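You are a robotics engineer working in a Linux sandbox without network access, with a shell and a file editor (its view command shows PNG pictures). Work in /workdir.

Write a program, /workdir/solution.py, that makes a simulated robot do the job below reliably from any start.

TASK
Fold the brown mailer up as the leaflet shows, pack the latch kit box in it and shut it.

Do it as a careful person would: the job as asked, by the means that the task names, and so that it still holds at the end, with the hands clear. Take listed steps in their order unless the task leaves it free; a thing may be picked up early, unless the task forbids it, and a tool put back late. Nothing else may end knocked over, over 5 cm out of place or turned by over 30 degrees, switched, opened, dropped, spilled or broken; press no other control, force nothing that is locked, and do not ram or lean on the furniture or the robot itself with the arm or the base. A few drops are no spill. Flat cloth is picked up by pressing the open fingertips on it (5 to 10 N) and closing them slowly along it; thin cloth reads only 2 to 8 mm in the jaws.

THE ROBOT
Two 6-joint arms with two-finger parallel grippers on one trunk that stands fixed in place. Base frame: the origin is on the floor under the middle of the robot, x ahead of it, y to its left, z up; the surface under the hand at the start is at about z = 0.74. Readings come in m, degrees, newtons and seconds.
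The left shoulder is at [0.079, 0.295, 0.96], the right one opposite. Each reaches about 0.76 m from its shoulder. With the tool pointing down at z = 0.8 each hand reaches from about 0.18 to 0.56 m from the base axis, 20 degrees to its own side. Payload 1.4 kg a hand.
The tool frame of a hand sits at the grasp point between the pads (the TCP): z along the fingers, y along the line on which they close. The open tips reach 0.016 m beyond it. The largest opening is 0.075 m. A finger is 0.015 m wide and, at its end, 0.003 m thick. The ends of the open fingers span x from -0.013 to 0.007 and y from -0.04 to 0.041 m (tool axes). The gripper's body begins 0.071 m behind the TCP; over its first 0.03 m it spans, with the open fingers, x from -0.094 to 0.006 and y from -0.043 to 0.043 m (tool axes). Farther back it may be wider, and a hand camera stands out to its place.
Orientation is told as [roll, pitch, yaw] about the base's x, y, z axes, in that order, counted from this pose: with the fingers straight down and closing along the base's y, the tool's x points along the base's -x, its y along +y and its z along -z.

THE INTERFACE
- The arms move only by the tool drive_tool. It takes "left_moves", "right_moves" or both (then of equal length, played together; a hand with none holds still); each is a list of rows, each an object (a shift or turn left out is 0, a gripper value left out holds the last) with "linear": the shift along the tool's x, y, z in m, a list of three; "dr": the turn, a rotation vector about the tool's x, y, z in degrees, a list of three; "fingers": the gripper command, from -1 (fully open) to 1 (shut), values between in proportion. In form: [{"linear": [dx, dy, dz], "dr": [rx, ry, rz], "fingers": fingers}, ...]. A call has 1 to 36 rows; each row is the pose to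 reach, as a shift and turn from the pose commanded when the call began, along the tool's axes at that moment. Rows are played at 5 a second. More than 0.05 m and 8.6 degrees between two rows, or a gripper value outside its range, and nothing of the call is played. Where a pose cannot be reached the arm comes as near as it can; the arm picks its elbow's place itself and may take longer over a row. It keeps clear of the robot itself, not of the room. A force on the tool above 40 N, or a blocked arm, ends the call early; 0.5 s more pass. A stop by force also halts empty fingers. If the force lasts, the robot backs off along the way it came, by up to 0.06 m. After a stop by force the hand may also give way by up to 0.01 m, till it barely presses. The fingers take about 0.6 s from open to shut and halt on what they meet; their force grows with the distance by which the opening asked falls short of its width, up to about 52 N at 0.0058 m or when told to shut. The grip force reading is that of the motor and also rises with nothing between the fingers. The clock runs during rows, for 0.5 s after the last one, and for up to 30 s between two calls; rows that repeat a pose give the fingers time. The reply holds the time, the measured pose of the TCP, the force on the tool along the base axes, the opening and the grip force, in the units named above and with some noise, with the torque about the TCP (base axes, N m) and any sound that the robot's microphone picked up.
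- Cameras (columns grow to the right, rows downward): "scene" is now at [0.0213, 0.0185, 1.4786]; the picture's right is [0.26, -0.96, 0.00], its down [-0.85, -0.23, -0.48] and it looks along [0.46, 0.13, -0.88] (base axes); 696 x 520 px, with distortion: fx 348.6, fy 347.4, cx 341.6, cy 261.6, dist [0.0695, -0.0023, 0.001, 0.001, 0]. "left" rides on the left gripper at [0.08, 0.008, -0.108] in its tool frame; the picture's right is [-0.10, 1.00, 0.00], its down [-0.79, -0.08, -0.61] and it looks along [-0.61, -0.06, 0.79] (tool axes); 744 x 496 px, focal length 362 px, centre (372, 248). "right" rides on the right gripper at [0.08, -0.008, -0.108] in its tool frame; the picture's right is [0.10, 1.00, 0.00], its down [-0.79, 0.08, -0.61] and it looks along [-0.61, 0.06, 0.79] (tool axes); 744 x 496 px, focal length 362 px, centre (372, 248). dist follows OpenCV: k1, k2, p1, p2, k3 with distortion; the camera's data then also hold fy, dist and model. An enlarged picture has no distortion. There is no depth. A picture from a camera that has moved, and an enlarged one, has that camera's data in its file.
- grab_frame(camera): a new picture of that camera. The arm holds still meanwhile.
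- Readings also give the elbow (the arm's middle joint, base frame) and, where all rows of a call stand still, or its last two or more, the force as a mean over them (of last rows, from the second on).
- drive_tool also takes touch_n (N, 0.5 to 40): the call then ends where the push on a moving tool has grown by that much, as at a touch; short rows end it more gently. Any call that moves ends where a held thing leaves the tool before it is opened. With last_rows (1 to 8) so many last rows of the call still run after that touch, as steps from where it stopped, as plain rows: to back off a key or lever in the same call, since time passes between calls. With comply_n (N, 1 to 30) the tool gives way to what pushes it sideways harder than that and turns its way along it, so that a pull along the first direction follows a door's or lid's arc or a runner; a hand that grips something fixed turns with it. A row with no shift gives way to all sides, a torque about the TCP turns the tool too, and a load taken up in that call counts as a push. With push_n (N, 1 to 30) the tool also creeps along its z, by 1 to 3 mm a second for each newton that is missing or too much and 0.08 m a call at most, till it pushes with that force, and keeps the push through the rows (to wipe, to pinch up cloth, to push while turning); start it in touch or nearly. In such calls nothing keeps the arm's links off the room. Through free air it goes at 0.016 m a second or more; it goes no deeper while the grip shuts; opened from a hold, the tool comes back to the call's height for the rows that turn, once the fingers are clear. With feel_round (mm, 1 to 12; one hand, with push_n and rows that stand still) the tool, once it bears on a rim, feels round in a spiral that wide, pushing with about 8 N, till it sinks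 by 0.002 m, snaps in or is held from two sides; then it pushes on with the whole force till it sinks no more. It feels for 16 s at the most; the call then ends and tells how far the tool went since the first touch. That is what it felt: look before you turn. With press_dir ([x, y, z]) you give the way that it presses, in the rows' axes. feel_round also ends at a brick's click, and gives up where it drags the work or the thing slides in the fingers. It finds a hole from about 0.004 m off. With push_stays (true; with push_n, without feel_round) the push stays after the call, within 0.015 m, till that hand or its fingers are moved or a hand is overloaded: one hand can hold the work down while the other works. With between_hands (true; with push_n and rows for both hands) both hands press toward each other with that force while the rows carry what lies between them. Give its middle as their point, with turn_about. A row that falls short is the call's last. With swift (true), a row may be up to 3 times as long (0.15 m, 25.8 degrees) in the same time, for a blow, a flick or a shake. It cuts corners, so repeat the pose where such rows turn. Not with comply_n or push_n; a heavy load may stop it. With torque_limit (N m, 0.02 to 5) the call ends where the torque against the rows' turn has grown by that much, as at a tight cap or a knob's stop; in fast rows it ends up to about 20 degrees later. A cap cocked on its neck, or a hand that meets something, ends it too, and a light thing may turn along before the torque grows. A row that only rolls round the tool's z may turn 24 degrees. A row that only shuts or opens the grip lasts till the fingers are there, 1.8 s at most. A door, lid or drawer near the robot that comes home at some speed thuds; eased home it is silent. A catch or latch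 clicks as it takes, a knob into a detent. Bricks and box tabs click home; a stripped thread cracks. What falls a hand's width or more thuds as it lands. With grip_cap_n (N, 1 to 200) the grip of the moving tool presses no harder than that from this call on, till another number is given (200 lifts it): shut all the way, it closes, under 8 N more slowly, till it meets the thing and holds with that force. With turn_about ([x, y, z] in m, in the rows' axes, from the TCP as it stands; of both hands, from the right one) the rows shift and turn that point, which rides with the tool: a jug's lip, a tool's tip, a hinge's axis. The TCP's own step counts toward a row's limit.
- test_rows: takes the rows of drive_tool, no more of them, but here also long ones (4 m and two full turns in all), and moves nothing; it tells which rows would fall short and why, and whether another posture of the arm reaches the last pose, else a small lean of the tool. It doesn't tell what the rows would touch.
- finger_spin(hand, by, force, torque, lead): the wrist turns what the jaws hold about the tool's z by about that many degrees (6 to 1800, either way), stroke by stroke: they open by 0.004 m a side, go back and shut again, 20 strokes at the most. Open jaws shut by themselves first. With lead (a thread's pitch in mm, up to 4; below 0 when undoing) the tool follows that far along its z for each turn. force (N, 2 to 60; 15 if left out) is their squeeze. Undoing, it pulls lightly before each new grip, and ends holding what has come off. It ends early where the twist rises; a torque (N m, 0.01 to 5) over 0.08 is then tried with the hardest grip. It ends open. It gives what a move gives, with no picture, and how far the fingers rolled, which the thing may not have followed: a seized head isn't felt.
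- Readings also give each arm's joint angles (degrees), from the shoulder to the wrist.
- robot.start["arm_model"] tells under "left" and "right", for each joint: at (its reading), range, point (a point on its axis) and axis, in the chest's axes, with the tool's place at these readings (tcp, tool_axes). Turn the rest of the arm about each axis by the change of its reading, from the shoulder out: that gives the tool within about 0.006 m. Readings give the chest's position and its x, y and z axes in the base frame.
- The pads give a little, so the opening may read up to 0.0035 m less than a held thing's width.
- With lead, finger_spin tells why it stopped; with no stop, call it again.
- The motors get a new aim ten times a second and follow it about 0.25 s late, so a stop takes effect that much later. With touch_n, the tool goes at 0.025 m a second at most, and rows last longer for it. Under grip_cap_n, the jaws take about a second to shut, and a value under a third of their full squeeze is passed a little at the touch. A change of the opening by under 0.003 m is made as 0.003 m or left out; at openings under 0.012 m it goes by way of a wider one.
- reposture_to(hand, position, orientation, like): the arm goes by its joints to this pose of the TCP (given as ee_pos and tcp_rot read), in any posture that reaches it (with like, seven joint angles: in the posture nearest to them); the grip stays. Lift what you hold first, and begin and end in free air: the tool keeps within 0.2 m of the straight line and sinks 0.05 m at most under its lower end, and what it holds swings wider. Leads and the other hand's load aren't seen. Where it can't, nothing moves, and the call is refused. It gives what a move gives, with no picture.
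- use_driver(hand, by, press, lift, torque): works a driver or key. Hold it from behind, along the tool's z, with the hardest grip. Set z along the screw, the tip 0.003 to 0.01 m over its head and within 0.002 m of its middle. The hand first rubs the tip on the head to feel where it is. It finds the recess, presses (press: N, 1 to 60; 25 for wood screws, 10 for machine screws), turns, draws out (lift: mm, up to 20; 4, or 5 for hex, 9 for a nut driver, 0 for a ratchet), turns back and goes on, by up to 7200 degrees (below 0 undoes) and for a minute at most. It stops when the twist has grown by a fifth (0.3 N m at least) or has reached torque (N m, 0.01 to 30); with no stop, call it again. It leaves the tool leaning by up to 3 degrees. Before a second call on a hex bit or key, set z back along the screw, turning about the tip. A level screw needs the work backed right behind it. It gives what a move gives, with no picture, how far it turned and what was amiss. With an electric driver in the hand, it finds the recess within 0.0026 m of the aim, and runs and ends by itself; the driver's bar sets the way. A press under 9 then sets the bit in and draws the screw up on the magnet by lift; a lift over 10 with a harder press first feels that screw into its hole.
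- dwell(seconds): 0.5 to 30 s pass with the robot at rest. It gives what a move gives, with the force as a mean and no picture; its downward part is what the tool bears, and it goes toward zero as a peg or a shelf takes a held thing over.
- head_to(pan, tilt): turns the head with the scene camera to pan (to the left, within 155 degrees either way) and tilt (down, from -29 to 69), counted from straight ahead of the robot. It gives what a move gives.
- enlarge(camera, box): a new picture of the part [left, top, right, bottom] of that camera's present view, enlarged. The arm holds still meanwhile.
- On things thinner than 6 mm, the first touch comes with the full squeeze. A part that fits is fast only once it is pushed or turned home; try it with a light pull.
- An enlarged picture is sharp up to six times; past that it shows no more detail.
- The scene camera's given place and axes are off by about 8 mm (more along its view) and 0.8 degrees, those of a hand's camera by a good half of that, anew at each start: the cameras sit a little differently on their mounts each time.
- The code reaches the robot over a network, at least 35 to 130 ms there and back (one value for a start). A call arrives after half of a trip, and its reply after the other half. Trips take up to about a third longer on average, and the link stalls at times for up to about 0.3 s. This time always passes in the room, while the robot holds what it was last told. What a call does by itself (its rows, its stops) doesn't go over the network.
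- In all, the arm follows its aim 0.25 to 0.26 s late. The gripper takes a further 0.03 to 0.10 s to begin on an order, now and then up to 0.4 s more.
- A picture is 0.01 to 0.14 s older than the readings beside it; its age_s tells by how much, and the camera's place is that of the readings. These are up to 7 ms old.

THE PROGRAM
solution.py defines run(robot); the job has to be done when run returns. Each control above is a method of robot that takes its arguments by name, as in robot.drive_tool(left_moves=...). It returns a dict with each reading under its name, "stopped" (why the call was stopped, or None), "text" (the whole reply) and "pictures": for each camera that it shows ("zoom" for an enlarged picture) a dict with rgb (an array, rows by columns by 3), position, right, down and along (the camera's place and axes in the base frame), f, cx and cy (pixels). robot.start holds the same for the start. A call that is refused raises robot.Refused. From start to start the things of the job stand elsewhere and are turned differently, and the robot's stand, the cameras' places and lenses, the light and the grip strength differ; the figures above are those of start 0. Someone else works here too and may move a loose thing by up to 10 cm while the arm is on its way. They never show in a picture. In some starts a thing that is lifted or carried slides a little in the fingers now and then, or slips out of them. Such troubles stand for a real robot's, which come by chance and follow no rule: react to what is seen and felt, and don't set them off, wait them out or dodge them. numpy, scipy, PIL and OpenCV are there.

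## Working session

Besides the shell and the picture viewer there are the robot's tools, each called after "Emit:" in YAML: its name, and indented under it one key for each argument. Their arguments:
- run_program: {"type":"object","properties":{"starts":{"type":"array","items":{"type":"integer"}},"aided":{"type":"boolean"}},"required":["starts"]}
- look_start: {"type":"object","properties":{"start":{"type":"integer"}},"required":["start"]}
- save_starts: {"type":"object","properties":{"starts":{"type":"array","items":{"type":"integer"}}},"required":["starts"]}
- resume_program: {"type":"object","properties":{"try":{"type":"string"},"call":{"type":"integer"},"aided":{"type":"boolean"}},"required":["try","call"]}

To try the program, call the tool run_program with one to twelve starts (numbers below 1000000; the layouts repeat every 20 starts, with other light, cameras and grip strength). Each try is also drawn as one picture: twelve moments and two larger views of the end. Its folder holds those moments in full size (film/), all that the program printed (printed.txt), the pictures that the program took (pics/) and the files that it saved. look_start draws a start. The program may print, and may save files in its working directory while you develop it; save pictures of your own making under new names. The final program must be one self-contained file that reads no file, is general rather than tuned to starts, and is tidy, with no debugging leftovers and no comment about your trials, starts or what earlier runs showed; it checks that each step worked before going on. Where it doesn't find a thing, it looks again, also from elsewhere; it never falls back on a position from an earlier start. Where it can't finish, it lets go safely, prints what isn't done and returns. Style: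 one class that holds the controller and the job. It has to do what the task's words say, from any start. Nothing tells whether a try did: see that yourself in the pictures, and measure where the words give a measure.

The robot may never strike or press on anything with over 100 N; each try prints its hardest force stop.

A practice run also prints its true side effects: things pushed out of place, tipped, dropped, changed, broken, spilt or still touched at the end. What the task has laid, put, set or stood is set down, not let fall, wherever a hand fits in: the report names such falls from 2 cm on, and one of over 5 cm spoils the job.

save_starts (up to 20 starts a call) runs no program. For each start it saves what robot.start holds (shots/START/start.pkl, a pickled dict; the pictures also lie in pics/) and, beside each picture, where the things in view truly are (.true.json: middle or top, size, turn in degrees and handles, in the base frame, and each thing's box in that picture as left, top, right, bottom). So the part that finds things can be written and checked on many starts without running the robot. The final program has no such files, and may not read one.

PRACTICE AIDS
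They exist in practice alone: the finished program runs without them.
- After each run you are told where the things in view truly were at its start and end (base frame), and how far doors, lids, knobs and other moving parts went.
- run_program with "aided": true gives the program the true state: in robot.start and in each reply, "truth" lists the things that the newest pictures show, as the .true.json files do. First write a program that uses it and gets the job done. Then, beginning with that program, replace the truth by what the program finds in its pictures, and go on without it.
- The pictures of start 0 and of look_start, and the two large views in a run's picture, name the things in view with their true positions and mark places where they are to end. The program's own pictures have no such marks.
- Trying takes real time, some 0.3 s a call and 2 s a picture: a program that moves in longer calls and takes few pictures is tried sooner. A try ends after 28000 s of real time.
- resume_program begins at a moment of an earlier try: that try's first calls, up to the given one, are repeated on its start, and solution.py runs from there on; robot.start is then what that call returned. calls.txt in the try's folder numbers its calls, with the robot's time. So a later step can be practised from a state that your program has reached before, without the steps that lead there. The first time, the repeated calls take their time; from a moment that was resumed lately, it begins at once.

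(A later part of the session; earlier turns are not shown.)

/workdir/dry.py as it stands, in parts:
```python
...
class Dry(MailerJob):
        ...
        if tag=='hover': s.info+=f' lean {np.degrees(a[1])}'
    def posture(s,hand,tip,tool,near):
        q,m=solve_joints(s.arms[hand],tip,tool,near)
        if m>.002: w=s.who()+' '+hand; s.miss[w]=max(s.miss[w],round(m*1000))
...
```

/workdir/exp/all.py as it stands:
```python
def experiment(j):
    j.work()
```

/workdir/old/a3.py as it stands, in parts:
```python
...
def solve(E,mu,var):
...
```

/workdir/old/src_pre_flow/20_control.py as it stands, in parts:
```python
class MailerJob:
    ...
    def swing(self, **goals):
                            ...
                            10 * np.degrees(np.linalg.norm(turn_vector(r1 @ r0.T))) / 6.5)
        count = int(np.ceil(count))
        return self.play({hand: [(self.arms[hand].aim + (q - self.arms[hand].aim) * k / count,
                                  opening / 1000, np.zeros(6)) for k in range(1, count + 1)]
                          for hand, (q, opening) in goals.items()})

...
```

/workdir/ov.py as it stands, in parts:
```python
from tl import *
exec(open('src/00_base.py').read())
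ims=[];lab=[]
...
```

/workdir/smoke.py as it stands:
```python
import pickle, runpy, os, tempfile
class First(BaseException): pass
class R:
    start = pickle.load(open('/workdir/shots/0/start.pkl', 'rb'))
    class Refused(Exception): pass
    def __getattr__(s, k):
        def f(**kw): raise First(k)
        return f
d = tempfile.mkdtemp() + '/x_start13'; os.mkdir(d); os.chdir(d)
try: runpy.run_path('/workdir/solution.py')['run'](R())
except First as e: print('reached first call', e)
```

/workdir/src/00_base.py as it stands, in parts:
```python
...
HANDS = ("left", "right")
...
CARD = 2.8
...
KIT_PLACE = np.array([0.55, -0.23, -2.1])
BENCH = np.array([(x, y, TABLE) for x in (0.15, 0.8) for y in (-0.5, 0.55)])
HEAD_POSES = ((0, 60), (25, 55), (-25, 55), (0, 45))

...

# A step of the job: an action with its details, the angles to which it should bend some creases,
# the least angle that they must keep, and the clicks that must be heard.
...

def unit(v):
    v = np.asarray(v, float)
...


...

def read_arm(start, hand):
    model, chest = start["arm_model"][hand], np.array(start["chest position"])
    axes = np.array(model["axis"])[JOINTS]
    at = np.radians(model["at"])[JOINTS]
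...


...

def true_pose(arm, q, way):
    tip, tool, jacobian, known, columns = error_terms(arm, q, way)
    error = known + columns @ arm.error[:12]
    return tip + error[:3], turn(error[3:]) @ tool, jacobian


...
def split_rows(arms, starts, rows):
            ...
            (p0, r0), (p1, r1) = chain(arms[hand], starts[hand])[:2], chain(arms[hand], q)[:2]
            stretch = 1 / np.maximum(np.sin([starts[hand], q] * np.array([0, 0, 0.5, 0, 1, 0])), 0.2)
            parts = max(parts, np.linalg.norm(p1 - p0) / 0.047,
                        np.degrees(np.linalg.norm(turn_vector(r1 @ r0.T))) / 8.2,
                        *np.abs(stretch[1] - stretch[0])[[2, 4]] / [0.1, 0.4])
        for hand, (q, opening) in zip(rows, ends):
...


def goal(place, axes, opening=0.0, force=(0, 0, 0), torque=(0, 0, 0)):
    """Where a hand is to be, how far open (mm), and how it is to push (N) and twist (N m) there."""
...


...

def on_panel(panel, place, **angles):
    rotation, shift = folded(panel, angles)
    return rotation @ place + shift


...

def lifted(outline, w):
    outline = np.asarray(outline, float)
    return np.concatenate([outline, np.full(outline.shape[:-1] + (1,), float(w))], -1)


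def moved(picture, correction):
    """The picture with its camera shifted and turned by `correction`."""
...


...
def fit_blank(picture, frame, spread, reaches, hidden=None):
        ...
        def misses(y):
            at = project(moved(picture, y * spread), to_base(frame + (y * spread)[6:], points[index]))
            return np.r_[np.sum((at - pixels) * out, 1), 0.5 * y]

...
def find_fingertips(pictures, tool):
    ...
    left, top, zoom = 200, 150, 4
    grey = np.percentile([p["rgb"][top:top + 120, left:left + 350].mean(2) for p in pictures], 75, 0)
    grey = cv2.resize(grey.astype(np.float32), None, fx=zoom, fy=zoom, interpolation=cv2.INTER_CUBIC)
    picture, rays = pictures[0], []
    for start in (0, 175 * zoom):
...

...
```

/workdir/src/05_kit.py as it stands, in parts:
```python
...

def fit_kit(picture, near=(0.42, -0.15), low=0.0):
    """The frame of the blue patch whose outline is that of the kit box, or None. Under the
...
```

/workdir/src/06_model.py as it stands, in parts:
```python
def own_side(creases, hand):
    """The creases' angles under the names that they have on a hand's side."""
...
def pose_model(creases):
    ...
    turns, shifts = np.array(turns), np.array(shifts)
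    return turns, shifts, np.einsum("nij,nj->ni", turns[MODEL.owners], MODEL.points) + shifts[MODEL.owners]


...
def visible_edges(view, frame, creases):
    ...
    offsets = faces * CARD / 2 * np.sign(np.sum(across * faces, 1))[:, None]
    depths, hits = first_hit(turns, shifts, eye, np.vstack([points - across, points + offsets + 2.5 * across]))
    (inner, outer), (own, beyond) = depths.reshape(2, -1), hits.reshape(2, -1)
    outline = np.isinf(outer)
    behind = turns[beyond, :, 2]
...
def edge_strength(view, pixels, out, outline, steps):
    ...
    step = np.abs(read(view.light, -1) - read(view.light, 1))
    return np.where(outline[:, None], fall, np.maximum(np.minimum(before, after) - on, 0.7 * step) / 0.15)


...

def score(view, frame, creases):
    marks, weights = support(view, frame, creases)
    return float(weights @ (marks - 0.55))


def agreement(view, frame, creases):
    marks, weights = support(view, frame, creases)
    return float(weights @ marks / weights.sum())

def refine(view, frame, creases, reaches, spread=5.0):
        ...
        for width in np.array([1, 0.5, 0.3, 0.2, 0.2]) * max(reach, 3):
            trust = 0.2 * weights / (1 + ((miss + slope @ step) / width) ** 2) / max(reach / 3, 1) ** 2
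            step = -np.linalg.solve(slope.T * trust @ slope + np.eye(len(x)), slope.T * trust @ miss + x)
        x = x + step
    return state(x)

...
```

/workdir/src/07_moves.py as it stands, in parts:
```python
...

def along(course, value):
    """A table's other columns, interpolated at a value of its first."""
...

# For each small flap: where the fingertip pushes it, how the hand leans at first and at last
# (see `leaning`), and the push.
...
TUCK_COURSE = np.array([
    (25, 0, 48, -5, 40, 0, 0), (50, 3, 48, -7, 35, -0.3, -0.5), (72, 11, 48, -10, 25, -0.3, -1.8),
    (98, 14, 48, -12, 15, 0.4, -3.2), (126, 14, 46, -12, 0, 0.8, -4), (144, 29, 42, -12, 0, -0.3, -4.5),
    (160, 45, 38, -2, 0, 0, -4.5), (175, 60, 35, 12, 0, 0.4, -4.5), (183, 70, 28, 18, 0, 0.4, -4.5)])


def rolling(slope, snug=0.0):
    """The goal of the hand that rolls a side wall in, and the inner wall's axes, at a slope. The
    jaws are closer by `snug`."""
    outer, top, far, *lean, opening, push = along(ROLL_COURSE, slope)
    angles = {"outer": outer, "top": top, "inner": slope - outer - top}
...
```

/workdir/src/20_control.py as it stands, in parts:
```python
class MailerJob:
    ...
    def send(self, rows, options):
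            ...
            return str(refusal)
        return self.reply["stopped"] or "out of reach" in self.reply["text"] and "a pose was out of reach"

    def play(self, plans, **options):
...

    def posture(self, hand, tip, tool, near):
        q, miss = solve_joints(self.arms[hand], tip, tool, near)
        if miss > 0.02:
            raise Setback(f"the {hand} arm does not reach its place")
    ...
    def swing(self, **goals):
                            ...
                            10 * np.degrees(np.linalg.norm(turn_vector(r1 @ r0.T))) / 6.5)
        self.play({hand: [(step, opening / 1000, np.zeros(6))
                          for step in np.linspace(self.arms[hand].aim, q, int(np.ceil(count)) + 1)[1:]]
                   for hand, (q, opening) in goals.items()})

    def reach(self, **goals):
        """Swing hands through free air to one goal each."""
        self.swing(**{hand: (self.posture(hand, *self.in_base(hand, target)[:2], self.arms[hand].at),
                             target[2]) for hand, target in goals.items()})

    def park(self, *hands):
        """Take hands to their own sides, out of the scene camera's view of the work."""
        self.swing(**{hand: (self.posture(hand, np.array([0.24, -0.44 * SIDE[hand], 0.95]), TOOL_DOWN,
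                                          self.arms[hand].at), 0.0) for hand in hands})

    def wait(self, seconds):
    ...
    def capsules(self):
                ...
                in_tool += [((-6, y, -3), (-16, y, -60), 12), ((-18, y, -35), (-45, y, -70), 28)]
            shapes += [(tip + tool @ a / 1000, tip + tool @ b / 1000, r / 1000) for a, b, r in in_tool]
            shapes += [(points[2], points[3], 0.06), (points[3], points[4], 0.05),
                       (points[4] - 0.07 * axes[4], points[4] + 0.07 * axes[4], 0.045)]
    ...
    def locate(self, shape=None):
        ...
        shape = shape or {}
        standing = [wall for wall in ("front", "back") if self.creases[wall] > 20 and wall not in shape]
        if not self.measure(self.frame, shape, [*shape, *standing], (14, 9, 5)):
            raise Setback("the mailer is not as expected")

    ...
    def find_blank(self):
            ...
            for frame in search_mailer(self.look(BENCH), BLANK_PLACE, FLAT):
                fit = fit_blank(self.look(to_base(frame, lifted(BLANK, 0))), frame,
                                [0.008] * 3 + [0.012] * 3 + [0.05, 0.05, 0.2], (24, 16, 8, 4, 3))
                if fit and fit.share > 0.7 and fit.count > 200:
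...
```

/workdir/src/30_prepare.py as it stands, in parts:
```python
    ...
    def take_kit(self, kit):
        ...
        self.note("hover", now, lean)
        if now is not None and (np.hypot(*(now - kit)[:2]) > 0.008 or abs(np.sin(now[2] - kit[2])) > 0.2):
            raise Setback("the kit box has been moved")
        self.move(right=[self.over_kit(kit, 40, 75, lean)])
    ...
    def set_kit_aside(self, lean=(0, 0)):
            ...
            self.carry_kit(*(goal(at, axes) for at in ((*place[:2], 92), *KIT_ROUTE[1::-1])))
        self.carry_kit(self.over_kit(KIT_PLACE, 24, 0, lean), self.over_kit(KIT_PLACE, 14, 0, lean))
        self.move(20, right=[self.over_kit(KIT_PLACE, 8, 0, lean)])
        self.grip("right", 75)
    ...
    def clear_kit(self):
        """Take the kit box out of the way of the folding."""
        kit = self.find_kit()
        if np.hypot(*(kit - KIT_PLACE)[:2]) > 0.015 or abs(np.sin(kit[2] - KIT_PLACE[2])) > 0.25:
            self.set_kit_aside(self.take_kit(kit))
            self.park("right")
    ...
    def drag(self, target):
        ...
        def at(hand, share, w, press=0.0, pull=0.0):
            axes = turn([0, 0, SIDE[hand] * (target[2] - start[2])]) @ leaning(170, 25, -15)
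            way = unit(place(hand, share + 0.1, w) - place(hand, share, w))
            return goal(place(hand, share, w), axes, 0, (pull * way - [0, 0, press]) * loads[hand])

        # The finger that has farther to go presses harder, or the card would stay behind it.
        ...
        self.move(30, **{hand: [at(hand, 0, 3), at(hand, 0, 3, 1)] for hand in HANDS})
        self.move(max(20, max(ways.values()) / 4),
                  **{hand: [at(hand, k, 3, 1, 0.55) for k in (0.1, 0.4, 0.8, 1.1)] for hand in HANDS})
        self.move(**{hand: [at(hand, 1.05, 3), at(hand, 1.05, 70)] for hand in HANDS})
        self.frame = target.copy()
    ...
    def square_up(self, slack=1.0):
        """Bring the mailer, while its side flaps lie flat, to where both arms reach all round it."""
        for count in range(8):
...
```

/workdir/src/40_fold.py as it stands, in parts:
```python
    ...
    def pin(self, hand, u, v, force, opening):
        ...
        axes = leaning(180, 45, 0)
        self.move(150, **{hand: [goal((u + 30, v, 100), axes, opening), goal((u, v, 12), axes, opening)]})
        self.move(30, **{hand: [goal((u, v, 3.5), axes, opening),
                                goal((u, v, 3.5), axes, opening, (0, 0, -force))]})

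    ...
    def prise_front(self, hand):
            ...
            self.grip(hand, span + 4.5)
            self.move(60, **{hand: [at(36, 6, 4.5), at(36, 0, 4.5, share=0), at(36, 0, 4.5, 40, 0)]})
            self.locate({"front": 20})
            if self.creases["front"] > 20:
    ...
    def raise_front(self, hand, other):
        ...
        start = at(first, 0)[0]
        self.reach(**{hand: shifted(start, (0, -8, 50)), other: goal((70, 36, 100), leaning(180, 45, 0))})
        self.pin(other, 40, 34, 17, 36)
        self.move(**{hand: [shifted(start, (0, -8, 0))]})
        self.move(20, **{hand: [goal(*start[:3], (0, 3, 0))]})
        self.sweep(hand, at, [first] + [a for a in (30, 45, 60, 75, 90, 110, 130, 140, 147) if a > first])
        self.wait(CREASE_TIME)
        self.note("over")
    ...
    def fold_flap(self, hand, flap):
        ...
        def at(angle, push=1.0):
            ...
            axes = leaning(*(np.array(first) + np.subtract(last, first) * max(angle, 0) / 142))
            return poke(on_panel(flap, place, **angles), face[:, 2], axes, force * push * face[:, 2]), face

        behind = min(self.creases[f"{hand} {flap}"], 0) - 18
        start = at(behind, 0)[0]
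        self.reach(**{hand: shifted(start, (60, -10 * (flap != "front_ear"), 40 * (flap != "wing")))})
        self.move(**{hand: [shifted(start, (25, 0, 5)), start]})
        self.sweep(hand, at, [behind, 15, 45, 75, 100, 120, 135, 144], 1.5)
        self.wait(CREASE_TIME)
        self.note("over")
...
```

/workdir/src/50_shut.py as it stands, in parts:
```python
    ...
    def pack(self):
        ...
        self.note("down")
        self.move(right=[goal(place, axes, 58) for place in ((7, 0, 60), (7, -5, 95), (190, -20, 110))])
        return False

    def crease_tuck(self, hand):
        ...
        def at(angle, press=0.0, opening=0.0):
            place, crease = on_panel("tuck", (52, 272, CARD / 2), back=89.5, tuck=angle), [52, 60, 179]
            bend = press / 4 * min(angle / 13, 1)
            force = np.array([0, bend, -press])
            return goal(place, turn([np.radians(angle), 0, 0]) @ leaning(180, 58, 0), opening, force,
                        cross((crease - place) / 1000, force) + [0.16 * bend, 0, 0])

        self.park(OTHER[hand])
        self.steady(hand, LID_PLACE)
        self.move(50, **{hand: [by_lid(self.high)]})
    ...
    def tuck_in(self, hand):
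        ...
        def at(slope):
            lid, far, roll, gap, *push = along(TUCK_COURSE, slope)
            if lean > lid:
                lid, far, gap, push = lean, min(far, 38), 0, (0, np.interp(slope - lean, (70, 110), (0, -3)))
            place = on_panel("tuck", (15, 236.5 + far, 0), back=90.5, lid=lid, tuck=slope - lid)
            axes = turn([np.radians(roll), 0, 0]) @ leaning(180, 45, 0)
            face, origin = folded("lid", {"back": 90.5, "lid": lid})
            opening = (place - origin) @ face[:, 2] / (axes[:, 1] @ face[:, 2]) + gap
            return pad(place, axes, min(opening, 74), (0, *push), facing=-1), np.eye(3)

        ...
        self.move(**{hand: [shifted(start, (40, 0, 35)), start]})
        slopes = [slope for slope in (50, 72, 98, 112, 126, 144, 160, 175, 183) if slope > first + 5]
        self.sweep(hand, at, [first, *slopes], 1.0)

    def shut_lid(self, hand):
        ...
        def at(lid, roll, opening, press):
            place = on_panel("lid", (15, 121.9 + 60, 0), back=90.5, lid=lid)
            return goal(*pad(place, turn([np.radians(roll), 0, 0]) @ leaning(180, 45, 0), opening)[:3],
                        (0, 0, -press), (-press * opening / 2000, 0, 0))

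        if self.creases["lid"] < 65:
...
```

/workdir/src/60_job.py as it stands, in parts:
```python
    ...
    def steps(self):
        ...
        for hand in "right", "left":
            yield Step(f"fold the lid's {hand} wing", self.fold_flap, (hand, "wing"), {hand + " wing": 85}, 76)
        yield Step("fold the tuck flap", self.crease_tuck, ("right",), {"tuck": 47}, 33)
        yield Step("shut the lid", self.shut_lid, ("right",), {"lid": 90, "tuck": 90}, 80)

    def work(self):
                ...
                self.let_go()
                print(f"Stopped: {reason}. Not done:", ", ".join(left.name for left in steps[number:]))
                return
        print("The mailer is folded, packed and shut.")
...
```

View /workdir/v/a.png

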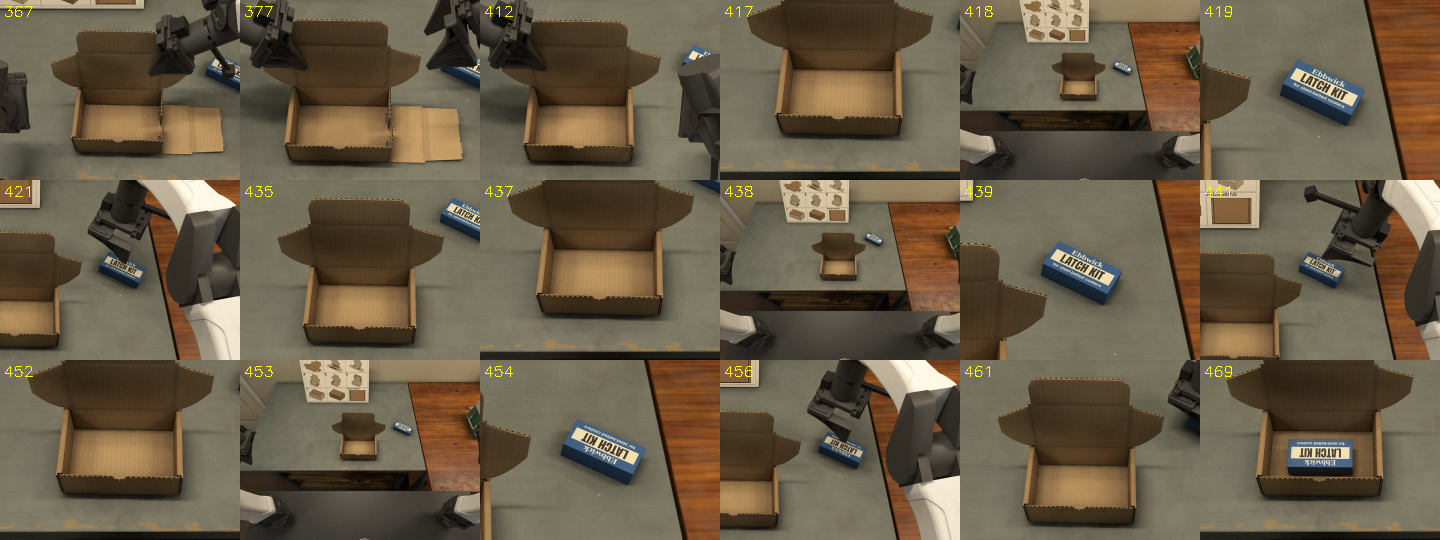

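```bash
cd /workdir; python3 - <<'E'
import re
def edit(p, *pairs):
    s = open(p).read()
    for a, b in pairs:
        assert s.count(a) == 1, (p, a, s.count(a))
        s = s.replace(a, b)
    open(p, 'w').write(s)

m = open('src/07_moves.py').read()
i, j = m.index('# For each small flap'), m.index('def rolling')
tables = m[i:j].rstrip('\n') + '\n\n'
open('src/07_moves.py', 'w').write('# ---- Holds and courses ----\n\n' + m[:i] + m[j:])
edit('src/07_moves.py', ('def along(course, value):', 'def on_course(course, value):'), ('= along(ROLL_COURSE', '= on_course(ROLL_COURSE'))
tables = tables.replace('''    (25, 0, 48, -5, 40, 0, 0), (50, 3, 48, -7, 35, -0.3, -0.5), (72, 11, 48, -10, 25, -0.3, -1.8),
    (98, 14, 48, -12, 15, 0.4, -3.2), (126, 14, 46, -12, 0, 0.8, -4), (144, 29, 42, -12, 0, -0.3, -4.5),
    (160, 45, 38, -2, 0, 0, -4.5), (175, 60, 35, 12, 0, 0.4, -4.5), (183, 70, 28, 18, 0, 0.4, -4.5)])''',
'''    (25, 0, 48, -5, 40, 0, 0), (50, 3, 48, -7, 35, -0.3, -0.5),
    (72, 11, 48, -10, 25, -0.3, -1.8), (98, 14, 48, -12, 15, 0.4, -3.2),
    (126, 14, 46, -12, 0, 0.8, -4), (144, 29, 42, -12, 0, -0.3, -4.5),
    (160, 45, 38, -2, 0, 0, -4.5), (175, 60, 35, 12, 0, 0.4, -4.5),
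    (183, 70, 28, 18, 0, 0.4, -4.5)])''')
edit('src/00_base.py',
 ('# A step of the job:', tables + '# A step of the job:'),
 ('def unit(v):', '# ---- Vectors and the arm ----\n\ndef unit(v):'),
 ('def goal(place', '# ---- Goals and frames ----\n\ndef goal(place'),
 ('def moved(picture', '# ---- Pictures of the flat blank and of the kit box ----\n\ndef moved(picture'),
 ('''def read_arm(start, hand):
''', '''def read_arm(start, hand):
    """An arm's model, with its errors as far as they are known and its last command."""
'''),
 ('''def true_pose(arm, q, way):
''', '''def true_pose(arm, q, way):
    """The fingertips' true pose and its Jacobian, for joints that last turned `way` (-1 to 1)."""
'''),
 ('''def on_panel(panel, place, **angles):
''', '''def on_panel(panel, place, **angles):
    """Where a point of the flat blank comes to lie when its panel is folded."""
'''),
 ('''def lifted(outline, w):
    outline = np.asarray(outline, float)
    return np.concatenate([outline, np.full(outline.shape[:-1] + (1,), float(w))], -1)


''', ''),
 ('''            stretch = 1 / np.maximum(np.sin([starts[hand], q] * np.array([0, 0, 0.5, 0, 1, 0])), 0.2)
''', '''            bends = np.array([starts[hand], q])[:, [2, 4]] * [0.5, 1]
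            stretch = 1 / np.maximum(np.sin(bends), 0.2)
'''),
 ('*np.abs(stretch[1] - stretch[0])[[2, 4]] / [0.1, 0.4])', '*np.abs(stretch[1] - stretch[0]) / [0.1, 0.4])'),
 ('''            at = project(moved(picture, y * spread), to_base(frame + (y * spread)[6:], points[index]))
''', '''            change = y * spread
            at = project(moved(picture, change), to_base(frame + change[6:], points[index]))
'''),
 ('''    grey = np.percentile([p["rgb"][top:top + 120, left:left + 350].mean(2) for p in pictures], 75, 0)
    grey = cv2.resize(grey.astype(np.float32), None, fx=zoom, fy=zoom, interpolation=cv2.INTER_CUBIC)
''', '''    crops = [picture["rgb"][top:top + 120, left:left + 350].mean(2) for picture in pictures]
    grey = cv2.resize(np.percentile(crops, 75, 0).astype(np.float32), None, fx=zoom, fy=zoom,
                      interpolation=cv2.INTER_CUBIC)
'''),
)
edit('src/06_model.py',
 ('def own_side(', '# ---- Pictures of the mailer as it is folded ----\n\ndef own_side('),
 ('''    return turns, shifts, np.einsum("nij,nj->ni", turns[MODEL.owners], MODEL.points) + shifts[MODEL.owners]
''', '''    points = np.einsum("nij,nj->ni", turns[MODEL.owners], MODEL.points) + shifts[MODEL.owners]
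    return turns, shifts, points
'''),
 ('''    depths, hits = first_hit(turns, shifts, eye, np.vstack([points - across, points + offsets + 2.5 * across]))
''', '''    depths, hits = first_hit(turns, shifts, eye,
                             np.vstack([points - across, points + offsets + 2.5 * across]))
'''),
 ('''    return np.where(outline[:, None], fall, np.maximum(np.minimum(before, after) - on, 0.7 * step) / 0.15)
''', '''    line = np.minimum(before, after) - on
    return np.where(outline[:, None], fall, np.maximum(line, 0.7 * step) / 0.15)
'''),
 ('''            trust = 0.2 * weights / (1 + ((miss + slope @ step) / width) ** 2) / max(reach / 3, 1) ** 2
            step = -np.linalg.solve(slope.T * trust @ slope + np.eye(len(x)), slope.T * trust @ miss + x)
''', '''            trust = 0.2 * weights / (1 + ((miss + slope @ step) / width) ** 2)
            weighted = slope.T * trust / max(reach / 3, 1) ** 2
            step = -np.linalg.solve(weighted @ slope + np.eye(len(x)), weighted @ miss + x)
'''),
 ('''def score(view, frame, creases):
''', '''def score(view, frame, creases):
    """The edges that the picture bears out, less those that it does not."""
'''),
 ('''def agreement(view, frame, creases):
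''', '''def agreement(view, frame, creases):
    """The share of the edges that the picture bears out."""
'''),
)
edit('src/20_control.py',
 ('''        return self.reply["stopped"] or "out of reach" in self.reply["text"] and "a pose was out of reach"
''', '''        if "out of reach" in self.reply["text"]:
            return self.reply["stopped"] or "a pose was out of reach"
        return self.reply["stopped"]
'''),
 ('''        self.play({hand: [(step, opening / 1000, np.zeros(6))
                          for step in np.linspace(self.arms[hand].aim, q, int(np.ceil(count)) + 1)[1:]]
''', '''        count = int(np.ceil(count))
        self.play({hand: [(step, opening / 1000, np.zeros(6))
                          for step in np.linspace(self.arms[hand].aim, q, count + 1)[1:]]
'''),
 ('''        self.swing(**{hand: (self.posture(hand, *self.in_base(hand, target)[:2], self.arms[hand].at),
                             target[2]) for hand, target in goals.items()})
''', '''        self.swing(**{hand: (self.posture(hand, *self.in_base(hand, target)[:2]), target[2])
                      for hand, target in goals.items()})
'''),
 ('''        self.swing(**{hand: (self.posture(hand, np.array([0.24, -0.44 * SIDE[hand], 0.95]), TOOL_DOWN,
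                                          self.arms[hand].at), 0.0) for hand in hands})
''', '''        self.swing(**{hand: (self.posture(hand, REST * [1, SIDE[hand], 1], TOOL_DOWN), 0.0)
                      for hand in hands})
'''),
 ('''    def posture(self, hand, tip, tool, near):
        q, miss = solve_joints(self.arms[hand], tip, tool, near)
''', '''    def posture(self, hand, tip, tool, near=None):
        arm = self.arms[hand]
        q, miss = solve_joints(arm, tip, tool, arm.at if near is None else near)
'''),
 ('''            shapes += [(tip + tool @ a / 1000, tip + tool @ b / 1000, r / 1000) for a, b, r in in_tool]
''', '''            shapes += [(tip + tool @ a / 1000, tip + tool @ b / 1000, radius / 1000)
                       for a, b, radius in in_tool]
'''),
 ('''        standing = [wall for wall in ("front", "back") if self.creases[wall] > 20 and wall not in shape]
''', '''        standing = [wall for wall in ("front", "back")
                    if self.creases[wall] > 20 and wall not in shape]
'''),
 ('''                fit = fit_blank(self.look(to_base(frame, lifted(BLANK, 0))), frame,
''', '''                fit = fit_blank(self.look(to_base(frame, np.insert(BLANK, 2, 0, 1))), frame,
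'''),
)
edit('src/00_base.py', ('HEAD_POSES =', 'REST = np.array([0.24, -0.44, 0.95])\nHEAD_POSES ='),
 ('''BENCH = np.array(''', '''
# The corners of the bench, the right hand's resting place, and the head's poses (pan, tilt).
BENCH = np.array('''))
edit('src/30_prepare.py',
 ('''        if now is not None and (np.hypot(*(now - kit)[:2]) > 0.008 or abs(np.sin(now[2] - kit[2])) > 0.2):
''', '''        if now is not None and differs(now, kit, 0.008, 0.2):
'''),
 ('''        if np.hypot(*(kit - KIT_PLACE)[:2]) > 0.015 or abs(np.sin(kit[2] - KIT_PLACE[2])) > 0.25:
''', '''        if differs(kit, KIT_PLACE, 0.015, 0.25):
'''),
 ('''        """Take the kit box out of the way of the folding."""
''', '''        """Take the kit box out of the way of the folding. Tells whether it was so already."""
'''),
 ('''        self.carry_kit(self.over_kit(KIT_PLACE, 24, 0, lean), self.over_kit(KIT_PLACE, 14, 0, lean))
''', '''        self.carry_kit(*(self.over_kit(KIT_PLACE, height, 0, lean) for height in (24, 14)))
'''),
 ('''            return goal(place(hand, share, w), axes, 0, (pull * way - [0, 0, press]) * loads[hand])
''', '''            force = (pull * way - [0, 0, press]) * loads[hand]
            return goal(place(hand, share, w), axes, 0, force)
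'''),
 ('''        self.move(max(20, max(ways.values()) / 4),
                  **{hand: [at(hand, k, 3, 1, 0.55) for k in (0.1, 0.4, 0.8, 1.1)] for hand in HANDS})
''', '''        self.move(max(20, max(ways.values()) / 4), **{
            hand: [at(hand, share, 3, 1, 0.55) for share in (0.1, 0.4, 0.8, 1.1)] for hand in HANDS})
'''.replace('(0.1, 0.4, 0.8, 1.1)] for hand in HANDS})', '(0.1, 0.4, 0.8, 1.1)]\n            for hand in HANDS})')),
 ('''            axes = turn([0, 0, SIDE[hand] * (target[2] - start[2])]) @ leaning(170, 25, -15)
''', '''            axes = turn([0, 0, SIDE[hand] * (target[2] - start[2])]) @ leaning(170, 25, -15)
'''),
)
edit('src/05_kit.py', ('def fit_kit(', '''def differs(kit, other, shift, sine):
    """Whether two frames of the kit box lie farther apart, or are more askew, than that."""
    return np.hypot(*(kit - other)[:2]) > shift or abs(np.sin(kit[2] - other[2])) > sine


def fit_kit('''))
edit('src/40_fold.py',
 ('''        self.move(150, **{hand: [goal((u + 30, v, 100), axes, opening), goal((u, v, 12), axes, opening)]})
''', '''        self.move(150, **{hand: [goal((u + 30, v, 100), axes, opening),
                                 goal((u, v, 12), axes, opening)]})
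'''),
 ('''            self.move(60, **{hand: [at(36, 6, 4.5), at(36, 0, 4.5, share=0), at(36, 0, 4.5, 40, 0)]})
''', '''            self.move(60, **{hand: [at(36, 6, 4.5), at(36, 0, 4.5), at(36, 0, 4.5, 40)]})
'''),
 ('''        self.reach(**{hand: shifted(start, (0, -8, 50)), other: goal((70, 36, 100), leaning(180, 45, 0))})
''', '''        self.reach(**{hand: shifted(start, (0, -8, 50)),
                      other: goal((70, 36, 100), leaning(180, 45, 0))})
'''),
 ('''        self.sweep(hand, at, [first] + [a for a in (30, 45, 60, 75, 90, 110, 130, 140, 147) if a > first])
''', '''        angles = [angle for angle in (30, 45, 60, 75, 90, 110, 130, 140, 147) if angle > first]
        self.sweep(hand, at, [first, *angles])
'''),
 ('''            return poke(on_panel(flap, place, **angles), face[:, 2], axes, force * push * face[:, 2]), face
''', '''            normal = face[:, 2]
            return poke(on_panel(flap, place, **angles), normal, axes, force * push * normal), face
'''),
 ('''        self.reach(**{hand: shifted(start, (60, -10 * (flap != "front_ear"), 40 * (flap != "wing")))})
''', '''        approach = (60, -10 * (flap != "front_ear"), 40 * (flap != "wing"))
        self.reach(**{hand: shifted(start, approach)})
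'''),
 ('''        self.sweep(hand, at, [behind, 15, 45, 75, 100, 120, 135, 144], 1.5)
''', '''        # A lid that is held high up yields more, so its wing is pushed farther.
        self.sweep(hand, at, [behind, 15, 45, 75, 100, 120, 135, 144] + [151] * self.high, 1.5)
'''),
)
edit('src/50_shut.py',
 ('''        self.move(right=[goal(place, axes, 58) for place in ((7, 0, 60), (7, -5, 95), (190, -20, 110))])
''', '''        way_out = (7, 0, 60), (7, -5, 95), (190, -20, 110)
        self.move(right=[goal(place, axes, 58) for place in way_out])
'''),
 ('''            place, crease = on_panel("tuck", (52, 272, CARD / 2), back=89.5, tuck=angle), [52, 60, 179]
''', '''            place = on_panel("tuck", (52, 272, CARD / 2), back=89.5, tuck=angle)
            axes = turn([np.radians(angle), 0, 0]) @ leaning(180, 58, 0)
'''),
 ('''            return goal(place, turn([np.radians(angle), 0, 0]) @ leaning(180, 58, 0), opening, force,
                        cross((crease - place) / 1000, force) + [0.16 * bend, 0, 0])

        self.park(OTHER[hand])
''', '''            return goal(place, axes, opening, force,
                        cross((crease - place) / 1000, force) + [0.16 * bend, 0, 0])

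        crease = np.array([52, 60, 179])
        self.park(OTHER[hand])
'''),
 ('= along(TUCK_COURSE', '= on_course(TUCK_COURSE'),
 ('''                lid, far, gap, push = lean, min(far, 38), 0, (0, np.interp(slope - lean, (70, 110), (0, -3)))
''', '''                lid, far, gap = lean, min(far, 38), 0
                push = 0, np.interp(slope - lean, (70, 110), (0, -3))
'''),
 ('''        slopes = [slope for slope in (50, 72, 98, 112, 126, 144, 160, 175, 183) if slope > first + 5]
        self.sweep(hand, at, [first, *slopes], 1.0)
''', '''        slopes = 50, 72, 98, 112, 126, 144, 160, 175, 183
        self.sweep(hand, at, [first] + [slope for slope in slopes if slope > first + 5], 1.0)
'''),
 ('''            return goal(*pad(place, turn([np.radians(roll), 0, 0]) @ leaning(180, 45, 0), opening)[:3],
                        (0, 0, -press), (-press * opening / 2000, 0, 0))
''', '''            axes = turn([np.radians(roll), 0, 0]) @ leaning(180, 45, 0)
            return goal(*pad(place, axes, opening)[:3], (0, 0, -press),
                        (-press * opening / 2000, 0, 0))
'''),
)
edit('src/60_job.py',
 ('''            yield Step(f"fold the lid's {hand} wing", self.fold_flap, (hand, "wing"), {hand + " wing": 85}, 76)
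''', '''            yield Step(f"fold the lid's {hand} wing", self.fold_flap, (hand, "wing"),
                       {hand + " wing": 85}, 76)
'''),
 ('''                print(f"Stopped: {reason}. Not done:", ", ".join(left.name for left in steps[number:]))
''', '''                undone = ", ".join(name for name, *_ in steps[number:])
                print(f"Stopped: {reason}. Not done: {undone}.")
'''),
)
edit('dry.py', ('def posture(s,hand,tip,tool,near):\n        q,m=solve_joints(s.arms[hand],tip,tool,near)', 'def posture(s,hand,tip,tool,near=None):\n        q,m=solve_joints(s.arms[hand],tip,tool,s.arms[hand].at if near is None else near)'))
E
python3 final.py; head -12 geo.py; OMP_NUM_THREADS=1 python3 dry.py | cut -c1-200 | head -8; cat clear.py | head -30
```

```text
unused ['__init__', 'run'] lines 1711 long [(1236, 101)]
"""offline geometry helpers: rough hand shapes, mailer panels, clearance"""
from tl import *
import glob
exec(''.join(open(f).read() for f in sorted(glob.glob('src/[0-8]*.py'))))
np.set_printoptions(precision=1, suppress=True, linewidth=200)
START=pickle.load(open('shots/12/start.pkl','rb'))
def links(arm,q):
    R,s=np.eye(3),np.zeros(3); out=[]
    for i in range(6):
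        p=R@arm.points[i]+s; R=R@turn(arm.axes[i]*(q[i]-arm.at[i])); s=p-R@arm.points[i]; out.append((R,s))
    return out
from scipy.spatial import ConvexHull
The mailer is folded, packed and shut.
1995 313  7 7 lean [0. 0.] 7 7 lean [ 0. -0.] {'crease_tuck right': 2}
1 [  33.9   13.6 -118. ] [ 33.2 -18.2 139. ]  7 7 lean [ 0. -0.] 7 7 {}
2 [  31.3   12.6 -106. ] [ 36.3 -21.9 -92. ]  7 7 lean [ 0. -0.] 7 7 {}
3 [  41.6    8.2 -129. ] [ 38.7 -18.7  91. ]  7 7 lean [ 0. -0.] 7 7 {}
4 [  40.9   23.  -115. ] [ 47.1  -6.2 -18. ]  7 7 lean [-0. -0.] 7 7 {}
5 [ 37.   25.3 -64. ] [  51.6   -6.6 -153. ]  7 7 lean [-0.  -6.7] 7 7 {'clear_kit/take_kit/reach right': 2, 'set_up/square_up/drag/reach right': 3}
6 [ 33.1  20.8 -55. ] [ 46.9  -5.6 -29. ]  7 7 lean [-0. -0.] 7 7 {}
from dry import *
def clearance(j,start=0):
    prev=None; step=None; out=[]
    for i,(w,f,c,plans,st) in enumerate(j.trace):
        if i<start: prev=st; continue
        n=max(map(len,plans.values())); M=[p for p in mailer(f,own_side({k:v for k,v in c.items() if not k.startswith('right')},'left'),own_side({k:v for k,v in c.items() if not k.startswith('left')},'right')) if p[1][:,2].max()>TABLE+.004]
        K=[('kit',kit_corners(KIT_PLACE))]; worst={}
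        free=w.split('/')[-1] in('reach','park','calibrate','leave_lid','unpin','pin')
        for k in range(0,n):
            S={h:(plans[h][min(k,len(plans[h])-1)][:2] if h in plans else st[h]) for h in HANDS}
            P={h:placed(h,S[h][0],S[h][1]*1000) for h in HANDS}
            D={'hands':nearest(P['left'],P['right'],.03)}
            for h in plans:
                D[h+' robot']=nearest(P[h],ROBOT,.015); D[h+' table']=min((W[:,2].min()-TABLE+.005,m) for m,W in P[h] if m not in('tip','finger'))
                if h=='right' and not w.startswith(('clear','pack','survey','shut','crease')): D['kit']=nearest(P[h],K,.03)
                D[h+' card']=nearest(P[h] if free else [p for p in P[h] if p[0] not in('tip','finger')],M,.012)
            for key,d in D.items():
                if d[1]!='-' and d[0]<(.03 if key in('hands','kit') else .015) and d[0]<worst.get(key,(9,))[0]: worst[key]=(d[0],d[1],k,n)
        if worst: print(i,w,'|',*[f'{k} {v[0]*1000:.0f} {v[1]} {v[2]}/{v[3]};' for k,v in worst.items()])
if __name__=='__main__': clearance(dry(0))
```

```bash
cd /workdir; sed -n '1234,1238p' solution.py; python3 - <<'E'
p='src/30_prepare.py'; s=open(p).read()
a='''        """Bring the mailer, while its side flaps lie flat, to where both arms reach all round it."""'''
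assert a in s
s=s.replace(a,'''        """Bring the mailer, while its side flaps lie flat, to where the arms reach all round it."""''')
open(p,'w').write(s)
E
python3 final.py; ./mk.sh exp/all.py; OMP_NUM_THREADS=1 python3 smoke.py; OMP_NUM_THREADS=1 python3 clear.py | grep -i "fold_flap" | tail -6 | cut -c1-200
```

```text
    def square_up(self, slack=1.0):
        """Bring the mailer, while its side flaps lie flat, to where both arms reach all round it."""
        for count in range(8):
            if self.is_at(BLANK_PLACE, max(slack, count / 2)):
unused ['__init__', 'run'] lines 1711 long []
reached first call drive_toolTraceback (most recent call last):
  File "/workdir/clear.py", line 20, in <module>
    if __name__=='__main__': clearance(dry(0))
                             ~~~~~~~~~^^^^^^^^
  File "/workdir/clear.py", line 6, in clearance
    n=max(map(len,plans.values())); M=[p for p in mailer(f,own_side({k:v for k,v in c.items() if not k.startswith('right')},'left'),own_side({k:v for k,v in c.items() if not k.startswith('left')},'right')) if p[1][:,2].max()>TABLE+.004]
                                                  ~~~~~~^^^^^^^^^^^^^^^^^^^^^^^^^^^^^^^^^^^^^^^^^^^^^^^^^^^^^^^^^^^^^^^^^^^^^^^^^^^^^^^^^^^^^^^^^^^^^^^^^^^^^^^^^^^^^^^^^^^^^^^^^^^^^^^^^^^^^^^^^^^^^^^^^^^^^
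  File "/workdir/geo.py", line 73, in mailer
    R,t=folded(n,ang); V=np.vstack([lifted(o,0),lifted(o,CARD)])@R.T+t
                                    ^^^^^^
NameError: name 'lifted' is not defined. Did you mean: 'shifted'?
```

```bash
cd /workdir; sed -i 's/^START=pickle/lifted=lambda o,w: np.insert(np.asarray(o,float),2,w,1)\nSTART=pickle/' geo.py; OMP_NUM_THREADS=1 python3 clear.py | grep -i "fold_flap" | tail -5 | cut -c1-200; grep -n "lifted\|[^_]along(" src/*.py; python3 - <<'E'
import ast,builtins,symtable
src=open('/workdir/solution.py').read()
t=symtable.symtable(src,'s','exec'); G={s.get_name() for s in t.get_symbols() if s.is_assigned() or s.is_imported() or s.is_namespace()}
def walk(t):
    for s in t.get_symbols():
        if s.is_global() and s.is_referenced() and s.get_name() not in G and not hasattr(builtins,s.get_name()): print('undefined',t.get_name(),s.get_name())
        if t.get_type()=='function' and s.is_local() and s.is_assigned() and not s.is_referenced() and s.get_name()!='_' and not any(s.get_name() in [x.get_name() for x in c.get_symbols()] for c in t.get_children()): print('unused',t.get_name(),s.get_name())
    for c in t.get_children(): walk(c)
walk(t)
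E
```

```text
166 fold_flap/sweep | left card 11 body/Lwing 1/2;
167 fold_flap/sweep | left card 6 body/Lwing 1/2;
168 fold_flap/sweep | left card 0 body/Lfront_ear 1/2;
169 fold_flap | left card 8 body/Lwing 0/8;
272 fold_flap/steady/steady/take_lid/leave_lid | left card 0 tip/Rlid 0/4;
unused split_rows opening
unused moved rotation
unused build_model corner
unused build_model side
unused fit_mailer name
unused light v
unused light w
unused play done
unused swing opening
unused capsules tip
unused capsules tool
unused drag at
unused survey values
```

Emit:
run_program:
  starts: [36,37,38,39,40,41,42,43,44,45,46,53]
  aided: true

```text
start 36: the program crashed; ended at 399 s after 222 calls; force stops 0; side effects: spares mailer lid is still touched; spares mailer left dust is still touched; picture: runs/091_start36/film.png
truly, at the start (base frame, m): brown mailer middle [0.41, 0.073, 0.741], turned -113.0 degrees; latch kit box middle [0.458, -0.151, 0.754], turned 152.0 degrees; brown mailer inside top [0.414, 0.072, 0.743], turned -113.0 degrees; brown mailer front wall middle [0.327, 0.109, 0.741], turned to 0.0 degrees (shut 90.0, open 0.0); brown mailer left front ear middle [0.374, 0.215, 0.741], turned to -0.0 degrees (shut 90.0, open 0.0); brown mailer right front ear middle [0.282, 0.002, 0.741], turned to -0.0 degrees (shut 90.0, open 0.0); brown mailer left outer wall middle [0.46, 0.188, 0.741], turned to -0.0 degrees (shut 90.0, open 0.0); brown mailer right outer wall middle [0.361, -0.041, 0.741], turned to -0.0 degrees (shut 90.0, open 0.0); brown mailer left wall top middle [0.473, 0.22, 0.741], turned to 0.0 degrees (shut 90.0, open 0.0); brown mailer right wall top middle [0.347, -0.073, 0.741], turned to 0.0 degrees (shut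 90.0, open 0.0); brown mailer back wall middle [0.493, 0.038, 0.741], turned to -0.0 degrees (shut 90.0, open 0.0); brown mailer left inner wall middle [0.487, 0.252, 0.741], turned to 0.0 degrees (shut 90.0, open 0.0); brown mailer left back ear middle [0.538, 0.145, 0.741], turned to 0.0 degrees (shut 90.0, open 0.0); brown mailer right inner wall middle [0.333, -0.105, 0.741], turned to 0.0 degrees (shut 90.0, open 0.0); brown mailer right back ear middle [0.446, -0.069, 0.741], turned to 0.0 degrees (shut 90.0, open 0.0); brown mailer lid middle [0.575, 0.002, 0.741], turned to -0.0 degrees (shut 90.0, open 0.0)
truly, at the end (base frame, m): brown mailer middle [0.39, 0.018, 0.742], turned -91.0 degrees; latch kit box middle [0.545, -0.231, 0.754], turned -120.0 degrees; brown mailer inside top [0.394, 0.018, 0.743], turned -91.0 degrees; brown mailer left lid wing middle [0.453, 0.123, 0.863], turned to 4.2 degrees (shut 90.0, open 0.0); brown mailer right back ear middle [0.449, -0.099, 0.772], turned to -1.1 degrees (shut 90.0, open 0.0); brown mailer lid middle [0.453, 0.017, 0.862], turned to 1.7 degrees (shut 90.0, open 0.0); brown mailer right wall top middle [0.387, -0.141, 0.742], turned to -0.9 degrees (shut 90.0, open 0.0); brown mailer right outer wall middle [0.388, -0.106, 0.742], turned to 0.5 degrees (shut 90.0, open 0.0); brown mailer right inner wall middle [0.386, -0.176, 0.742], turned to 0.9 degrees (shut 90.0, open 0.0); brown mailer right lid wing middle [0.452, -0.088, 0.863], turned to -1.3 degrees (shut 90.0, open 0.0); brown mailer left back ear middle [0.453, 0.134, 0.772], turned to -1.1 degrees (shut 90.0, open 0.0); brown mailer tuck flap middle [0.455, 0.017, 0.947], turned to -0.2 degrees (shut 90.0, open 0.0); brown mailer back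 wall middle [0.45, 0.017, 0.773], turned to 87.1 degrees (shut 90.0, open 0.0); brown mailer right front ear middle [0.322, -0.096, 0.771], turned to -8.2 degrees (shut 90.0, open 0.0); brown mailer left outer wall middle [0.392, 0.143, 0.742], turned to 0.1 degrees (shut 90.0, open 0.0); brown mailer left wall top middle [0.393, 0.178, 0.742], turned to 0.2 degrees (shut 90.0, open 0.0)
truly, parts that move: brown mailer front wall turns from 90 (shut) to 0 (open) degrees: 0 at the start, 0 to 143.5 on the way, 85 at the end; brown mailer left front ear turns from 90 (shut) to 0 (open) degrees: -0 at the start, -19.7 to -0 on the way, -8 at the end; brown mailer right front ear turns from 90 (shut) to 0 (open) degrees: -0 at the start, -19.7 to -0 on the way, -8.2 at the end; brown mailer left outer wall turns from 90 (shut) to 0 (open) degrees: -0 at the start, -0.5 to 1.1 on the way, 0.1 at the end; brown mailer right outer wall turns from 90 (shut) to 0 (open) degrees: -0 at the start, -0.1 to 7 on the way, 0.5 at the end; brown mailer left wall top turns from 90 (shut) to 0 (open) degrees: 0 at the start, 0 to 0.5 on the way, 0.2 at the end; brown mailer right wall top turns from 90 (shut) to 0 (open) degrees: 0 at the start, -0.9 to 2.3 on the way, -0.9 at the end; brown mailer back wall turns from 90 (shut) to 0 (open) degrees: -0 at the start, -0.1 to 109.7 on the way, 87.1 at the end
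Traceback (most recent call last):
  File "solution.py", line 1840, in run
    try: experiment(job)
         ~~~~~~~~~~^^^^^
  File "solution.py", line 1846, in experiment
    j.work()
    ~~~~~~^^
  File "solution.py", line 1734, in work
    self.achieve(step)
    ~~~~~~~~~~~~^^^^^^
  File "solution.py", line 1781, in achieve
    MailerJob.achieve(self, st)
    ~~~~~~~~~~~~~~~~~^^^^^^^^^^
  File "solution.py", line 1670, in achieve
    done = step.action(*step.details)
  File "solution.py", line 1468, in fold_flap
    self.sweep(hand, at, [behind, 15, 45, 75, 100, 120, 135, 144] + [151] * self.high, 1.5)
                                                                    ~~~~~~^~~~~~~~~~~
TypeError: can't multiply sequence by non-int of type 'numpy.bool'

start 37: the program crashed; ended at 418 s after 224 calls; force stops 0; side effects: spares mailer lid is still touched; spares mailer left dust is still touched; picture: runs/091_start37/film.png
truly, at the start (base frame, m): brown mailer middle [0.34, 0.262, 0.741], turned -97.0 degrees; latch kit box middle [0.335, -0.055, 0.754], turned -1.0 degrees; brown mailer inside top [0.344, 0.261, 0.743], turned -97.0 degrees; brown mailer left outer wall middle [0.356, 0.386, 0.741], turned to -0.0 degrees (shut 90.0, open 0.0); brown mailer left wall top middle [0.361, 0.42, 0.741], turned to 0.0 degrees (shut 90.0, open 0.0); brown mailer left front ear middle [0.267, 0.388, 0.741], turned to -0.0 degrees (shut 90.0, open 0.0); brown mailer left inner wall middle [0.365, 0.454, 0.741], turned to 0.0 degrees (shut 90.0, open 0.0); brown mailer right inner wall middle [0.315, 0.069, 0.741], turned to 0.0 degrees (shut 90.0, open 0.0); brown mailer right wall top middle [0.319, 0.103, 0.741], turned to 0.0 degrees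 (shut 90.0, open 0.0); brown mailer left back ear middle [0.444, 0.365, 0.741], turned to 0.0 degrees (shut 90.0, open 0.0); brown mailer right outer wall middle [0.324, 0.138, 0.741], turned to -0.0 degrees (shut 90.0, open 0.0); brown mailer front wall middle [0.251, 0.273, 0.741], turned to 0.0 degrees (shut 90.0, open 0.0); brown mailer right front ear middle [0.237, 0.158, 0.741], turned to -0.0 degrees (shut 90.0, open 0.0); brown mailer back wall middle [0.43, 0.25, 0.741], turned to -0.0 degrees (shut 90.0, open 0.0); brown mailer right back ear middle [0.414, 0.135, 0.741], turned to 0.0 degrees (shut 90.0, open 0.0); brown mailer left lid wing middle [0.532, 0.343, 0.741], turned to 0.0 degrees (shut 90.0, open 0.0)
truly, at the end (base frame, m): brown mailer middle [0.386, 0.007, 0.742], turned -89.0 degrees; latch kit box middle [0.562, -0.223, 0.754], turned 60.0 degrees; brown mailer inside top [0.39, 0.007, 0.743], turned -89.0 degrees; brown mailer left lid wing middle [0.449, 0.114, 0.862], turned to 3.2 degrees (shut 90.0, open 0.0); brown mailer right back ear middle [0.451, -0.108, 0.772], turned to -1.0 degrees (shut 90.0, open 0.0); brown mailer lid middle [0.453, 0.008, 0.862], turned to 1.5 degrees (shut 90.0, open 0.0); brown mailer right outer wall middle [0.389, -0.118, 0.742], turned to 0.4 degrees (shut 90.0, open 0.0); brown mailer right wall top middle [0.39, -0.153, 0.742], turned to -0.6 degrees (shut 90.0, open 0.0); brown mailer left back ear middle [0.445, 0.124, 0.772], turned to -1.0 degrees (shut 90.0, open 0.0); brown mailer right inner wall middle [0.391, -0.187, 0.742], turned to 0.6 degrees (shut 90.0, open 0.0); brown mailer right lid wing middle [0.456, -0.097, 0.862], turned to -1.2 degrees (shut 90.0, open 0.0); brown mailer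 tuck flap middle [0.458, 0.009, 0.947], turned to -0.1 degrees (shut 90.0, open 0.0); brown mailer back wall middle [0.448, 0.008, 0.773], turned to 85.6 degrees (shut 90.0, open 0.0); brown mailer right front ear middle [0.327, -0.111, 0.771], turned to -1.1 degrees (shut 90.0, open 0.0); brown mailer left outer wall middle [0.383, 0.132, 0.742], turned to 0.4 degrees (shut 90.0, open 0.0); brown mailer left wall top middle [0.382, 0.167, 0.742], turned to 0.4 degrees (shut 90.0, open 0.0)
truly, parts that move: brown mailer left outer wall turns from 90 (shut) to 0 (open) degrees: -0 at the start, -0.4 to 1.8 on the way, 0.4 at the end; brown mailer left wall top turns from 90 (shut) to 0 (open) degrees: 0 at the start, 0 to 0.4 on the way, 0.4 at the end; brown mailer left front ear turns from 90 (shut) to 0 (open) degrees: -0 at the start, -14.9 to 0.1 on the way, -1.1 at the end; brown mailer left inner wall turns from 90 (shut) to 0 (open) degrees: 0 at the start, -0.1 to 0 on the way, -0.1 at the end; brown mailer right inner wall turns from 90 (shut) to 0 (open) degrees: 0 at the start, 0 to 1.7 on the way, 0.6 at the end; brown mailer right wall top turns from 90 (shut) to 0 (open) degrees: 0 at the start, -1 to 3.5 on the way, -0.6 at the end; brown mailer left back ear turns from 90 (shut) to 0 (open) degrees: 0 at the start, -5.4 to 0.1 on the way, -1 at the end; brown mailer right outer wall turns from 90 (shut) to 0 (open) degrees: -0 at the start, -0 to 2.5 on the way, 0.4 at the end
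Traceback (most recent call last):
  File "solution.py", line 1840, in run
    try: experiment(job)
         ~~~~~~~~~~^^^^^
  File "solution.py", line 1846, in experiment
    j.work()
    ~~~~~~^^
  File "solution.py", line 1734, in work
    self.achieve(step)
    ~~~~~~~~~~~~^^^^^^
  File "solution.py", line 1781, in achieve
    MailerJob.achieve(self, st)
    ~~~~~~~~~~~~~~~~~^^^^^^^^^^
  File "solution.py", line 1670, in achieve
    done = step.action(*step.details)
  File "solution.py", line 1468, in fold_flap
    self.sweep(hand, at, [behind, 15, 45, 75, 100, 120, 135, 144] + [151] * self.high, 1.5)
                                                                    ~~~~~~^~~~~~~~~~~
TypeError: can't multiply sequence by non-int of type 'numpy.bool'

start 38: the program crashed; ended at 405 s after 224 calls; force stops 0; side effects: spares mailer lid is still touched; spares mailer left dust is still touched; picture: runs/091_start38/film.png
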